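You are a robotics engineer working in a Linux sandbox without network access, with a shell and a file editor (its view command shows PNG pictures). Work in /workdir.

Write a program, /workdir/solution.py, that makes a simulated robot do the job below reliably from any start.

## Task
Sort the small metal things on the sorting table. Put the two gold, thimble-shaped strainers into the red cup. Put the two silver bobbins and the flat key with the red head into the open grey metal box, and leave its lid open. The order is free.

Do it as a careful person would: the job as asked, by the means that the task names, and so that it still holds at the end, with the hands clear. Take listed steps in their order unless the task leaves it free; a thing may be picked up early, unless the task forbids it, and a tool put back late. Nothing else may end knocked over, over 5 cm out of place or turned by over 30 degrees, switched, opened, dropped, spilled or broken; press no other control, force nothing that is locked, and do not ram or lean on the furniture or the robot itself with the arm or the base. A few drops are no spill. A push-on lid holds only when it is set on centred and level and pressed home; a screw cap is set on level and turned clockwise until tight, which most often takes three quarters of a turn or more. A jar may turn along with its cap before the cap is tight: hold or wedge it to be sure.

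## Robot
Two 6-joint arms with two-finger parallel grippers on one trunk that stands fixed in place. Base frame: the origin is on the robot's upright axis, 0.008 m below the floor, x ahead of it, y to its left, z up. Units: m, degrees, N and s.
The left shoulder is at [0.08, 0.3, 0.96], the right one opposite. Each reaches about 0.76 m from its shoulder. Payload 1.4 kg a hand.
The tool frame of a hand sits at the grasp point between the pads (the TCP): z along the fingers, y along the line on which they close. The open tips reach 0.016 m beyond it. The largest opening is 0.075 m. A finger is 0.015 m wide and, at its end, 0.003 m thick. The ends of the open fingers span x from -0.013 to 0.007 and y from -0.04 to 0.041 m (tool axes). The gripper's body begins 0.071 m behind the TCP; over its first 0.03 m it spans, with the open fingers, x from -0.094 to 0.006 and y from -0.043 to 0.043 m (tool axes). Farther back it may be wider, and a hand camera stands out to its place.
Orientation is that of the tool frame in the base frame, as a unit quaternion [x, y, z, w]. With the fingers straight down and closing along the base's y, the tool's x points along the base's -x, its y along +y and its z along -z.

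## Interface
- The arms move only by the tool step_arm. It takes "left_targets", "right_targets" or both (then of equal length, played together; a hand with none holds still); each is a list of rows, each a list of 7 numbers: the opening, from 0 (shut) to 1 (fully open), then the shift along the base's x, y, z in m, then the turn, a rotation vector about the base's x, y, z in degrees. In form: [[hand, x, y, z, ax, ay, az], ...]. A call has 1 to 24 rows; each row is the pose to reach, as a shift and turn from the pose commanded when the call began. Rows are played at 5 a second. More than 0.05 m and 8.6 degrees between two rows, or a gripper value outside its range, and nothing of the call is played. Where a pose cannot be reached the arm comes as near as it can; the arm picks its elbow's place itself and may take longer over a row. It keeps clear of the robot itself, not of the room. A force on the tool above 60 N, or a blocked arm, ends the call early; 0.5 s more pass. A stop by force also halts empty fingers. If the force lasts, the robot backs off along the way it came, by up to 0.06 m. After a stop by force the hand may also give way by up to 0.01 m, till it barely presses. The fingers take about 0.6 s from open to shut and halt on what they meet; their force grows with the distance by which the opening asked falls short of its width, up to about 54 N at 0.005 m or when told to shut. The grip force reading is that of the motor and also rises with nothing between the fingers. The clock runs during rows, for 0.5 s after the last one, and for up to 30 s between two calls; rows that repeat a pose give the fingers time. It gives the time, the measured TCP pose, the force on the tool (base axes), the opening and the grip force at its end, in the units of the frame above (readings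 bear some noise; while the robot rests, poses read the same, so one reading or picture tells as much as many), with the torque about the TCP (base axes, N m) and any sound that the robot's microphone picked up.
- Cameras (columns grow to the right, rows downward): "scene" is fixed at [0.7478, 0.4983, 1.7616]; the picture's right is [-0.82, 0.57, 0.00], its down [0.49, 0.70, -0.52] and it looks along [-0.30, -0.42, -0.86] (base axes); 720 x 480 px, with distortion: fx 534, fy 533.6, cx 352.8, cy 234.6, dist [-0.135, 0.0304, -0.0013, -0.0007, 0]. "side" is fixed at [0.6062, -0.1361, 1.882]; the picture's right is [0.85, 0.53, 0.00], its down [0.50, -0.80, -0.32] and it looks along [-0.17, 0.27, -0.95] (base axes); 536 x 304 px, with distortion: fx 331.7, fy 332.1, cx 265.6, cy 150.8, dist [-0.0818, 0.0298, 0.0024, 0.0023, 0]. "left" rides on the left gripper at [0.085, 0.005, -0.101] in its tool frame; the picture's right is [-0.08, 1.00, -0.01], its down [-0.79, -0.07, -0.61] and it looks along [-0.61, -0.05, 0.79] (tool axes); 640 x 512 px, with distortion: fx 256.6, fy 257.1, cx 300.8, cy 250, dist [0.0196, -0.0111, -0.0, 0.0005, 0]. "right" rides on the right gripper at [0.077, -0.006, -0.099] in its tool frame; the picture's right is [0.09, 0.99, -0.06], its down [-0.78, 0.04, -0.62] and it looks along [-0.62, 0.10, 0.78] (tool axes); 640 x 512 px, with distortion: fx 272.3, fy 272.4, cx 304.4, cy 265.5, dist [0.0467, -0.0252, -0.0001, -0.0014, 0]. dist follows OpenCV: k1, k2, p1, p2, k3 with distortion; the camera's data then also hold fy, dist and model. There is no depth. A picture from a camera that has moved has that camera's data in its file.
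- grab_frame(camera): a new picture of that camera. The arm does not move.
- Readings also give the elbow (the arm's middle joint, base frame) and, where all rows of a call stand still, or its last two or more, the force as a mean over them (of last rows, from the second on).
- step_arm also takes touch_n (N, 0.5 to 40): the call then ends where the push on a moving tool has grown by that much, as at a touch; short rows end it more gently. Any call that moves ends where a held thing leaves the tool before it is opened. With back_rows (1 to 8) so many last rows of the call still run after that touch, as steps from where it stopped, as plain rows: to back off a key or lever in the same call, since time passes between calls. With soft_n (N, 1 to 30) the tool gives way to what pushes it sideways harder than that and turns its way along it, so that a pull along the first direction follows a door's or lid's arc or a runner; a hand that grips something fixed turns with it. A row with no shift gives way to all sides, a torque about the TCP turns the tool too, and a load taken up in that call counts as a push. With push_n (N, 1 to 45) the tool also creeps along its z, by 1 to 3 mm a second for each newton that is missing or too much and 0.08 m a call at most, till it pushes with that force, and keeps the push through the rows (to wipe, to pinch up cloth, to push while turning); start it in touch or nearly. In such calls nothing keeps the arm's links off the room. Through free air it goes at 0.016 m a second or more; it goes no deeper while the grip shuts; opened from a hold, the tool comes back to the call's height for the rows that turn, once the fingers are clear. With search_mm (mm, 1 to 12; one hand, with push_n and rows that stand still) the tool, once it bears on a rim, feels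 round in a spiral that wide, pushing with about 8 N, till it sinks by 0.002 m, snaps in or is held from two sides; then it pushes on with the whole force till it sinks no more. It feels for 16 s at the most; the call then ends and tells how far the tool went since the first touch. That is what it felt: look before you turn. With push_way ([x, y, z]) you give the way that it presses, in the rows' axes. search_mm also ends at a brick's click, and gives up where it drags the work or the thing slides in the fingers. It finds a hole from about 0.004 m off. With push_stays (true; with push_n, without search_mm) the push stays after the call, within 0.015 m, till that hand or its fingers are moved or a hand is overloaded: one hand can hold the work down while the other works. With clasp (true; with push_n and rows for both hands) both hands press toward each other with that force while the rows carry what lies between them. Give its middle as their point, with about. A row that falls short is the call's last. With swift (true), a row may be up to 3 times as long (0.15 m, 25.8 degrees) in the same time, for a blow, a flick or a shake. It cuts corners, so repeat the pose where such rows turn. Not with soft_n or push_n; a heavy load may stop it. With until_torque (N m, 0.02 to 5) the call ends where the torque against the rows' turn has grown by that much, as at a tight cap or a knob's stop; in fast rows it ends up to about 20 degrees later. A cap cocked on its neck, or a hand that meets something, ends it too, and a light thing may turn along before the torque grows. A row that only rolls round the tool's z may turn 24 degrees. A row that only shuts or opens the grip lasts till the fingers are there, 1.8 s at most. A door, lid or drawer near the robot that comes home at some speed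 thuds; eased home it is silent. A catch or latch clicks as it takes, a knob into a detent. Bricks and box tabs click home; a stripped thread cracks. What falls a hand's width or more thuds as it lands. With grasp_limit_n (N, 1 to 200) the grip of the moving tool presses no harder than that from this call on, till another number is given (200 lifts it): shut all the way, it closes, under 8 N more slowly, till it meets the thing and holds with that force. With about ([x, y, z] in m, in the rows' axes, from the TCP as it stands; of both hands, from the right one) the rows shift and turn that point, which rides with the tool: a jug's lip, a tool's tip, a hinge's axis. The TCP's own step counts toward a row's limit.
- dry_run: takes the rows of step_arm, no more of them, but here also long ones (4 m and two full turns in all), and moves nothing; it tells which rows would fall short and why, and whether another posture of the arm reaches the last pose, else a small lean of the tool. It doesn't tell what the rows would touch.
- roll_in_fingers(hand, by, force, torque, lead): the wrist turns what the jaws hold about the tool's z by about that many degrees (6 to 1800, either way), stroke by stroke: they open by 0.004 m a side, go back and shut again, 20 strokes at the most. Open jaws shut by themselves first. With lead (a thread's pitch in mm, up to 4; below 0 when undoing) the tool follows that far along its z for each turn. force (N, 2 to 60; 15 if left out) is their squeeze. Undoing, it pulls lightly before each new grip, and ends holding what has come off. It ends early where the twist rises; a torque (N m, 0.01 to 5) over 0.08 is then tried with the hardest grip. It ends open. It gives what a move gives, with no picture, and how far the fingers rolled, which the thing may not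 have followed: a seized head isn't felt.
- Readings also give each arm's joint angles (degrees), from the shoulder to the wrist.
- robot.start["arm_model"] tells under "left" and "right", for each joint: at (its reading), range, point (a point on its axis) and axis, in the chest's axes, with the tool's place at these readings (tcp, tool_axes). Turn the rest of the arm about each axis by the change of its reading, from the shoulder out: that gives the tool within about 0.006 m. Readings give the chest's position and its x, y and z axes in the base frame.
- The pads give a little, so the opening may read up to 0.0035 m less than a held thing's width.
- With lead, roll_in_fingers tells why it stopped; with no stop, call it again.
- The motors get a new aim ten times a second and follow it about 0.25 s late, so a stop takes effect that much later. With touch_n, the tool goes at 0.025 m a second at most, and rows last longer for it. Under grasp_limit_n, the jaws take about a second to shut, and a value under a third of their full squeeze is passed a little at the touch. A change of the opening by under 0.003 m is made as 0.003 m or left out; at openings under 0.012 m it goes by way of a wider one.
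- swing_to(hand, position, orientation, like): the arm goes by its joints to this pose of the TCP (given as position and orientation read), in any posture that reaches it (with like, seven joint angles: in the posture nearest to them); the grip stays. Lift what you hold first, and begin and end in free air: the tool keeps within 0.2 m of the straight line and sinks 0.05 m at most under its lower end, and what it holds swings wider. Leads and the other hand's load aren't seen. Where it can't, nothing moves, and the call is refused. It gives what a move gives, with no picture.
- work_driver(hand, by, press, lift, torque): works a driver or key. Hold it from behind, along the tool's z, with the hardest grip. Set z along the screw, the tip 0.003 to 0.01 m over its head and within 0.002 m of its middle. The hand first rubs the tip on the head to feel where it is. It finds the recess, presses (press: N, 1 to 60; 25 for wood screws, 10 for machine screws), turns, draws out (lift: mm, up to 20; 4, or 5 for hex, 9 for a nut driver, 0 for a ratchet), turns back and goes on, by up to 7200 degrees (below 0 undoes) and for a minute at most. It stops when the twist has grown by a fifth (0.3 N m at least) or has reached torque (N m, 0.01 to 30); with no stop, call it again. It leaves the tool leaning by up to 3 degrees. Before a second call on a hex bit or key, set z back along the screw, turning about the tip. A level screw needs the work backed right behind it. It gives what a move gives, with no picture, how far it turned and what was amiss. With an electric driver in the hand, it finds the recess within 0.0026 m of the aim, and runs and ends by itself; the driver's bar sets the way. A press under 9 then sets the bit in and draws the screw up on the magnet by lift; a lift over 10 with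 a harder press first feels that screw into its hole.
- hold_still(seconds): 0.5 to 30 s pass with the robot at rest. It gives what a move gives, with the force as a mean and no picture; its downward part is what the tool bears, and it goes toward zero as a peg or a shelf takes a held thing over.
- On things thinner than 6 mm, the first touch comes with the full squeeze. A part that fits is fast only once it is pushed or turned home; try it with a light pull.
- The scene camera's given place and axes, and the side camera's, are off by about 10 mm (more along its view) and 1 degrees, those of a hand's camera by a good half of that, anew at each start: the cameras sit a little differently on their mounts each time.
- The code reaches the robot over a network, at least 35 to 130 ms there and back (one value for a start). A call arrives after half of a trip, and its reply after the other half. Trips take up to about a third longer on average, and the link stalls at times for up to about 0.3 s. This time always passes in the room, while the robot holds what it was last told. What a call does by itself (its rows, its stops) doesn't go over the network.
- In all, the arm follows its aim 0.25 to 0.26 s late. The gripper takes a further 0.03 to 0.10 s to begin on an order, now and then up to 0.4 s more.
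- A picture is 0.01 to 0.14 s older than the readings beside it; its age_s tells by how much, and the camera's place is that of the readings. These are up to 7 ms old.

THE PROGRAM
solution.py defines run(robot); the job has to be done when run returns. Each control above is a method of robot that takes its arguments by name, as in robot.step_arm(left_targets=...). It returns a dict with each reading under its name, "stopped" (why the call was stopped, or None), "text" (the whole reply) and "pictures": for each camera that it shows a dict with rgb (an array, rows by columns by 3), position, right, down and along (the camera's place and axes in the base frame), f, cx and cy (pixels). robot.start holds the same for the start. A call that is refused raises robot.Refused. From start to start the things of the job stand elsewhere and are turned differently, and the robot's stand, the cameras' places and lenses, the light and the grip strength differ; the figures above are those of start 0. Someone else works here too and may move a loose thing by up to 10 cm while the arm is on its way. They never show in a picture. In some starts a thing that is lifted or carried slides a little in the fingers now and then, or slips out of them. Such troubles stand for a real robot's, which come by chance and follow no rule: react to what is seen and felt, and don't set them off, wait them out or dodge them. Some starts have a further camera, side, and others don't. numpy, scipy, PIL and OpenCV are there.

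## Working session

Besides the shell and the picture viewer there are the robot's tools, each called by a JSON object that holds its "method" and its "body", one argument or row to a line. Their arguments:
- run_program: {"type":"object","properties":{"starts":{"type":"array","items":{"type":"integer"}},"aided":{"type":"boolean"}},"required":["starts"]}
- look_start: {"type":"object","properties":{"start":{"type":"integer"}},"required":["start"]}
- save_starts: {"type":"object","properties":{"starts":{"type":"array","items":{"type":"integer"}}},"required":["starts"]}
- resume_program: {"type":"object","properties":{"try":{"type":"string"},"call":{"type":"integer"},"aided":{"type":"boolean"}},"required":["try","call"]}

Start 0 reads:
time_s: 0.0
left_position: [0.3054, 0.3005, 0.8849]
left_orientation: [-0.001, 1.0, -0.003, 0.0]
left_ft_force: [0.1, 0.2, -0.3]
left_torque: [-0.03, -0.02, -0.02]
left_finger_gap: 0.075
left_grasp_force: 0.1
left_joint angles: [-0.3, 7.9, 0.0, 118.3, 53.8, 89.6, -0.3]
left_elbow: [0.116, 0.2999, 1.2221]
right_position: [0.398, -0.2982, 0.8845]
right_orientation: [-0.004, 1.0, 0.003, 0.003]
right_ft_force: [-0.1, 0.1, 0.4]
right_torque: [0.01, 0.06, -0.02]
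right_finger_gap: 0.075
right_grasp_force: 0.0
right_joint angles: [0.1, 26.7, 0.0, 93.4, 59.7, 89.6, -0.3]
right_elbow: [0.1991, -0.2999, 1.1961]
chest position: [-0.0001, 0.0, 0.9599]
chest axes: [[1.0, 0.0, 0.0], [0.0, 1.0, 0.0], [0.0, 0.0, 1.0]]
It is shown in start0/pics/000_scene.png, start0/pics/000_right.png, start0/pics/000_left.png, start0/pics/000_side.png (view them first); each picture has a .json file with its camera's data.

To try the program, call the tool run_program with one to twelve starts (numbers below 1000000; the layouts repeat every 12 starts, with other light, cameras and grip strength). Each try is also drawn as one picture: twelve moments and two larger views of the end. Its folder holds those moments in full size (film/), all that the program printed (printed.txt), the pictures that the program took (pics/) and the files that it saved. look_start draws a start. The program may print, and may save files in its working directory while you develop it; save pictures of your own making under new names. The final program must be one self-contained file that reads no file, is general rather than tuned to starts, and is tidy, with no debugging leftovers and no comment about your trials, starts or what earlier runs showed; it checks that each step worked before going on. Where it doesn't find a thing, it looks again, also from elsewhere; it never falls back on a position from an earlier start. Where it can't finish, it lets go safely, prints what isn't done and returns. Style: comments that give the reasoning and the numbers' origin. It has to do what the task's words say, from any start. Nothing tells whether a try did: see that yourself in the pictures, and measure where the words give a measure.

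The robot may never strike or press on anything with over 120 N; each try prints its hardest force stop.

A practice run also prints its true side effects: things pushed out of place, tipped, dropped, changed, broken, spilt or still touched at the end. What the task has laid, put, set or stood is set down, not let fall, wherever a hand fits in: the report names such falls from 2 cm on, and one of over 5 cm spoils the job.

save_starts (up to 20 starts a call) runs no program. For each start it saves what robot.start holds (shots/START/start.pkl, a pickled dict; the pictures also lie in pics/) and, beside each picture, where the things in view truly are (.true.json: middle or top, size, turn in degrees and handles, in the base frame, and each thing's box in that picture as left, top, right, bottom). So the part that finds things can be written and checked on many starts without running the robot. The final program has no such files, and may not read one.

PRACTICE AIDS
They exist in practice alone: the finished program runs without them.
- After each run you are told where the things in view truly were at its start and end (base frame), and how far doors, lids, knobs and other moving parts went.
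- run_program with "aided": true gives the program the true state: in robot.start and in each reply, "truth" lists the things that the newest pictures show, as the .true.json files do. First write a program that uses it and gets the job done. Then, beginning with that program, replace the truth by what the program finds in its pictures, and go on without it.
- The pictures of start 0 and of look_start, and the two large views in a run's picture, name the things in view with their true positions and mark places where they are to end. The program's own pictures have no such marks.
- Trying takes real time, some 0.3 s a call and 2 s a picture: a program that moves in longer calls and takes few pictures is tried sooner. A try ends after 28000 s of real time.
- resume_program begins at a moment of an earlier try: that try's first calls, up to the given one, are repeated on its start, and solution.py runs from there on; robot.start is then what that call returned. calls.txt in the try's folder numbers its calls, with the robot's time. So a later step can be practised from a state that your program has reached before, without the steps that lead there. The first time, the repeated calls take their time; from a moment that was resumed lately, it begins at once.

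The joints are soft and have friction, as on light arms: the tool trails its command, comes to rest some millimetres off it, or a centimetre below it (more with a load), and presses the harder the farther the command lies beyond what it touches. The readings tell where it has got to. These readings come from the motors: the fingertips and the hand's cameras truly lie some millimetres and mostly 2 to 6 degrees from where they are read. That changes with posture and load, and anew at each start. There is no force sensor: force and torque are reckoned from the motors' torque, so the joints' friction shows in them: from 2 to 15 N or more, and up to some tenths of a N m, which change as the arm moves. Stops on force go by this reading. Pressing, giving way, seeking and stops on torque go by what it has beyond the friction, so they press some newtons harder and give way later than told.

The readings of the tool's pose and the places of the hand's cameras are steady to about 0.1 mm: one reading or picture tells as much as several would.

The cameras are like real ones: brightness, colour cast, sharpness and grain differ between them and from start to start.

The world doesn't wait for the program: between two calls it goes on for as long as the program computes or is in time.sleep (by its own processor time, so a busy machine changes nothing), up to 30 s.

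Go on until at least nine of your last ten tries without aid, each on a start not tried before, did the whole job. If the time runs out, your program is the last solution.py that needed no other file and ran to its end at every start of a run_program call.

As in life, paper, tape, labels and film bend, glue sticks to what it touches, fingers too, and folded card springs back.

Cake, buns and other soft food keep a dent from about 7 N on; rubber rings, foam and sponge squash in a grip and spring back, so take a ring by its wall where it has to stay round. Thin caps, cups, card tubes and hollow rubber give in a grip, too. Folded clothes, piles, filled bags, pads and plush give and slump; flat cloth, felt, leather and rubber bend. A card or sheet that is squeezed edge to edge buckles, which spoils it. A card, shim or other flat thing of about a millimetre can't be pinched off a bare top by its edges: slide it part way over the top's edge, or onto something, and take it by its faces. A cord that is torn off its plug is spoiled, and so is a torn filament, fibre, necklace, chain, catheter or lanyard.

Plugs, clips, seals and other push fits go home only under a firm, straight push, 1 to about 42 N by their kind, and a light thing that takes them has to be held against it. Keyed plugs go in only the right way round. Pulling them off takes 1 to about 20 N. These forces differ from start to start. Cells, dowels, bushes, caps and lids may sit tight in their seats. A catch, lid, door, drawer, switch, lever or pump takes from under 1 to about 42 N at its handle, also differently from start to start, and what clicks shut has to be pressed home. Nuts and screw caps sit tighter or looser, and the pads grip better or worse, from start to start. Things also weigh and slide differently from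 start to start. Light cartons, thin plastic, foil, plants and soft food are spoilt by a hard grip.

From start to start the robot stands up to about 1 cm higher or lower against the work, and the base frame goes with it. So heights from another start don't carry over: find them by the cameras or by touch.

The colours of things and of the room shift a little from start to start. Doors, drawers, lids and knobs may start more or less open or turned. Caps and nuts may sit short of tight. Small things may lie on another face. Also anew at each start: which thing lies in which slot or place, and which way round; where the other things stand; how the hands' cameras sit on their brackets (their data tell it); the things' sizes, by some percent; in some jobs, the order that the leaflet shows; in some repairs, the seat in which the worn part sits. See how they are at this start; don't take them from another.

```bash
cd /workdir; ls -laR . | head -50; cat start0/pics/*.json; nproc; free -g; python3 -c "import cv2, scipy, numpy; print(cv2.__version__, scipy.__version__, numpy.__version__)"; pip list 2>/dev/null
```

```text
.:
total 16
drwxr-xr-x  4 agent agent 4096 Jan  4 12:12 .
drwxr-xr-x 22 root  root  4096 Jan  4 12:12 ..
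drwxr-xr-x  2 agent agent 4096 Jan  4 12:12 pics
drwxr-xr-x  3 agent agent 4096 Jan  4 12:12 start0

./pics:
total 8
drwxr-xr-x 2 agent agent 4096 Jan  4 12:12 .
drwxr-xr-x 4 agent agent 4096 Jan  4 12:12 ..

./start0:
total 12
drwxr-xr-x 3 agent agent 4096 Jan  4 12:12 .
drwxr-xr-x 4 agent agent 4096 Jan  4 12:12 ..
drwxr-xr-x 2 agent agent 4096 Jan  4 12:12 pics

./start0/pics:
total 1504
drwxr-xr-x 2 agent agent   4096 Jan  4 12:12 .
drwxr-xr-x 3 agent agent   4096 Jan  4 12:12 ..
-rw-r--r-- 1 agent agent    276 Jan  1  1970 000_left.json
-rw-r--r-- 1 agent agent 375631 Jan  1  1970 000_left.png
-rw-r--r-- 1 agent agent    278 Jan  1  1970 000_right.json
-rw-r--r-- 1 agent agent 394168 Jan  1  1970 000_right.png
-rw-r--r-- 1 agent agent    277 Jan  1  1970 000_scene.json
-rw-r--r-- 1 agent agent 466766 Jan  1  1970 000_scene.png
-rw-r--r-- 1 agent agent    274 Jan  1  1970 000_side.json
-rw-r--r-- 1 agent agent 272470 Jan  1  1970 000_side.png
{"position": [0.2193, 0.3063, 0.9855], "right": [0.0802, 0.9968, -0.0019], "down": [0.7897, -0.0624, 0.6103], "along": [0.6082, -0.0504, -0.7921], "f": 256.6, "cx": 300.8, "cy": 250.0, "fy": 257.1, "dist": [0.0196, -0.0111, -0.0, 0.0005, 0], "model": "radial", "age_s": 0.134}{"position": [0.3196, -0.3054, 0.9828], "right": [-0.0986, 0.9931, 0.0637], "down": [0.777, 0.0368, 0.6284], "along": [0.6216, 0.1115, -0.7753], "f": 272.3, "cx": 304.4, "cy": 265.5, "fy": 272.4, "dist": [0.0467, -0.0252, -0.0001, -0.0014, 0], "model": "radial", "age_s": 0.122}{"position": [0.7478, 0.4983, 1.7616], "right": [-0.8182, 0.5749, 0.0], "down": [0.4917, 0.6998, -0.5181], "along": [-0.2979, -0.4239, -0.8553], "f": 534.0, "cx": 352.8, "cy": 234.6, "fy": 533.6, "dist": [-0.135, 0.0304, -0.0013, -0.0007, 0], "model": "radial", "age_s": 0.098}{"position":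 [0.6062, -0.1361, 1.882], "right": [0.8476, 0.5307, 0.0], "down": [0.503, -0.8033, -0.3191], "along": [-0.1693, 0.2704, -0.9477], "f": 331.7, "cx": 265.6, "cy": 150.8, "fy": 332.1, "dist": [-0.0818, 0.0298, 0.0024, 0.0023, 0], "model": "radial", "age_s": 0.123}2
               total        used        free      shared  buff/cache   available
Mem:               3           0           3           0           0           3
Swap:              0           0           0
4.12.0 1.16.1 2.3.5
```

View /workdir/start0/pics/000_scene.png

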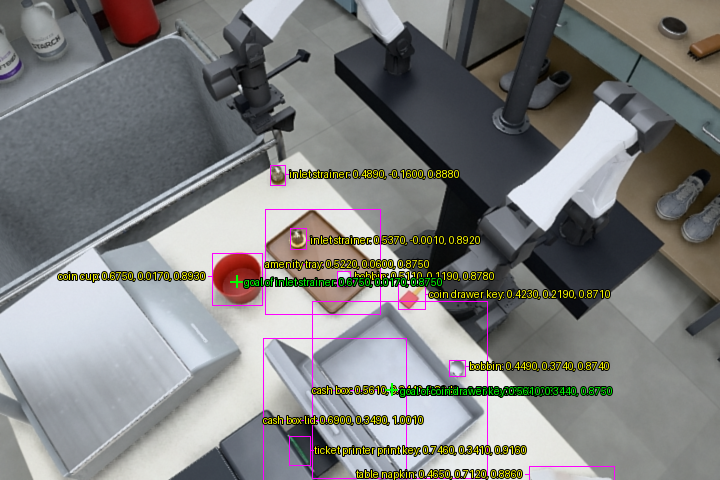

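View /workdir/start0/pics/000_right.png

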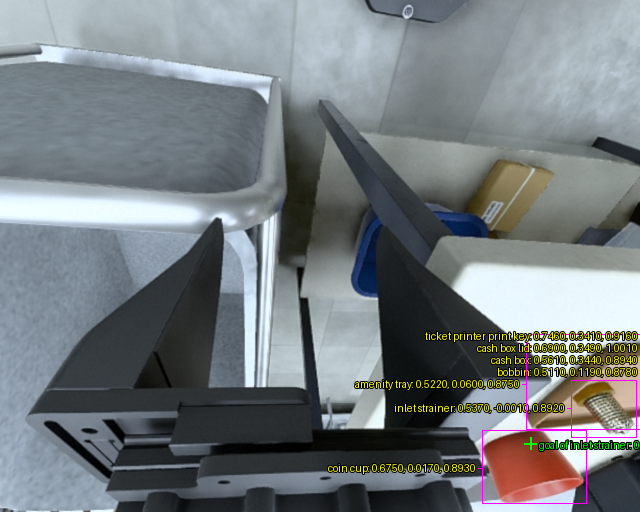

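View /workdir/start0/pics/000_left.png

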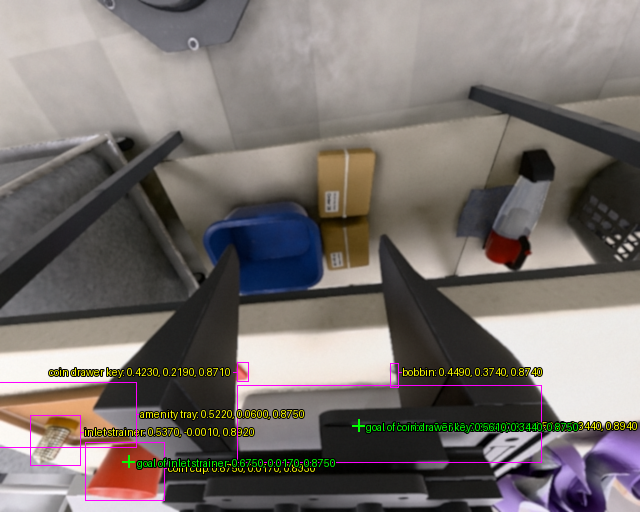

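View /workdir/start0/pics/000_side.png

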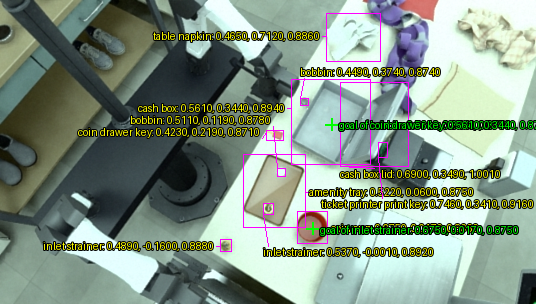

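{"method": "save_starts", "body": {
  "starts": [0,1,2,3,4,5,6,7,8,9,10,11,12,13,14,15,16,17,18,19]
}}

```text
shots/0: start.pkl, pics/000_scene.true.json, pics/000_right.true.json, pics/000_left.true.json, pics/000_side.true.json
shots/1: start.pkl, pics/000_scene.true.json, pics/000_right.true.json, pics/000_left.true.json, pics/000_side.true.json
shots/2: start.pkl, pics/000_scene.true.json, pics/000_right.true.json, pics/000_left.true.json, pics/000_side.true.json
shots/3: start.pkl, pics/000_scene.true.json, pics/000_right.true.json, pics/000_left.true.json, pics/000_side.true.json
shots/4: start.pkl, pics/000_scene.true.json, pics/000_right.true.json, pics/000_left.true.json, pics/000_side.true.json
shots/5: start.pkl, pics/000_scene.true.json, pics/000_right.true.json, pics/000_left.true.json, pics/000_side.true.json
shots/6: start.pkl, pics/000_scene.true.json, pics/000_right.true.json, pics/000_left.true.json, pics/000_side.true.json
shots/7: start.pkl, pics/000_scene.true.json, pics/000_right.true.json, pics/000_left.true.json, pics/000_side.true.json
shots/8: start.pkl, pics/000_scene.true.json, pics/000_right.true.json, pics/000_left.true.json, pics/000_side.true.json
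shots/9: start.pkl, pics/000_scene.true.json, pics/000_right.true.json, pics/000_left.true.json, pics/000_side.true.json
shots/10: start.pkl, pics/000_scene.true.json, pics/000_right.true.json, pics/000_left.true.json, pics/000_side.true.json
shots/11: start.pkl, pics/000_scene.true.json, pics/000_right.true.json, pics/000_left.true.json, pics/000_side.true.json
shots/12: start.pkl, pics/000_scene.true.json, pics/000_right.true.json, pics/000_left.true.json, pics/000_side.true.json
shots/13: start.pkl, pics/000_scene.true.json, pics/000_right.true.json, pics/000_left.true.json, pics/000_side.true.json
shots/14: start.pkl, pics/000_scene.true.json, pics/000_right.true.json, pics/000_left.true.json, pics/000_side.true.json
shots/15: start.pkl, pics/000_scene.true.json, pics/000_right.true.json, pics/000_left.true.json, pics/000_side.true.json
shots/16: start.pkl, pics/000_scene.true.json, pics/000_right.true.json, pics/000_left.true.json, pics/000_side.true.json
shots/17: start.pkl, pics/000_scene.true.json, pics/000_right.true.json, pics/000_left.true.json, pics/000_side.true.json
shots/18: start.pkl, pics/000_scene.true.json, pics/000_right.true.json, pics/000_left.true.json, pics/000_side.true.json
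shots/19: start.pkl, pics/000_scene.true.json, pics/000_right.true.json, pics/000_left.true.json, pics/000_side.true.json
```

```bash
cd /workdir; mkdir -p w; python3 -c "
import pickle, numpy as np, cv2
ims=[]
for s in range(12):
    d=pickle.load(open(f'shots/{s}/start.pkl','rb'))
    im=d['pictures']['scene']['rgb'][:,:,::-1].copy()
    print(s, {k:v['rgb'].shape for k,v in d['pictures'].items()}, d['left_position'], d['right_position'])
    im=cv2.resize(im,(720,480))
    cv2.putText(im,str(s),(10,30),0,1,(0,255,255),2)
    ims.append(im)
for k in range(3):
    cv2.imwrite(f'w/sc{k}.png',np.vstack([np.hstack(ims[4*k:4*k+2]),np.hstack(ims[4*k+2:4*k+4])]))
"
```

```text
0 {'scene': (480, 720, 3), 'right': (512, 640, 3), 'left': (512, 640, 3), 'side': (304, 536, 3)} [0.3054, 0.3005, 0.8849] [0.398, -0.2982, 0.8845]
1 {'scene': (480, 720, 3), 'right': (512, 640, 3), 'left': (512, 640, 3), 'side': (304, 536, 3)} [0.3965, 0.2972, 0.8857] [0.3985, -0.3025, 0.8846]
2 {'scene': (480, 720, 3), 'right': (512, 640, 3), 'left': (512, 640, 3), 'side': (304, 536, 3)} [0.4001, 0.2974, 0.8868] [0.3984, -0.3, 0.8856]
3 {'scene': (480, 720, 3), 'right': (512, 640, 3), 'left': (512, 640, 3), 'side': (304, 536, 3)} [0.3992, 0.3003, 0.8865] [0.3959, -0.2986, 0.8856]
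4 {'scene': (480, 720, 3), 'right': (512, 640, 3), 'left': (512, 640, 3), 'side': (304, 536, 3)} [0.3997, 0.3019, 0.8852] [0.3981, -0.3013, 0.8842]
5 {'scene': (480, 720, 3), 'right': (512, 640, 3), 'left': (512, 640, 3), 'side': (304, 536, 3)} [0.3072, 0.3012, 0.886] [0.3976, -0.3029, 0.885]
6 {'scene': (480, 720, 3), 'right': (512, 640, 3), 'left': (512, 640, 3), 'side': (304, 536, 3)} [0.3973, 0.3014, 0.8848] [0.396, -0.3021, 0.884]
7 {'scene': (480, 720, 3), 'right': (512, 640, 3), 'left': (512, 640, 3), 'side': (304, 536, 3)} [0.3061, 0.2999, 0.8866] [0.3989, -0.3004, 0.8851]
8 {'scene': (480, 720, 3), 'right': (512, 640, 3), 'left': (512, 640, 3), 'side': (304, 536, 3)} [0.3976, 0.3036, 0.8863] [0.3978, -0.2987, 0.8854]
9 {'scene': (480, 720, 3), 'right': (512, 640, 3), 'left': (512, 640, 3), 'side': (304, 536, 3)} [0.394, 0.2992, 0.8895] [0.3975, -0.2993, 0.8843]
10 {'scene': (480, 720, 3), 'right': (512, 640, 3), 'left': (512, 640, 3), 'side': (304, 536, 3)} [0.3992, 0.3011, 0.8853] [0.3066, -0.3004, 0.8848]
11 {'scene': (480, 720, 3), 'right': (512, 640, 3), 'left': (512, 640, 3), 'side': (304, 536, 3)} [0.3971, 0.2995, 0.8848] [0.3965, -0.3027, 0.8839]
```

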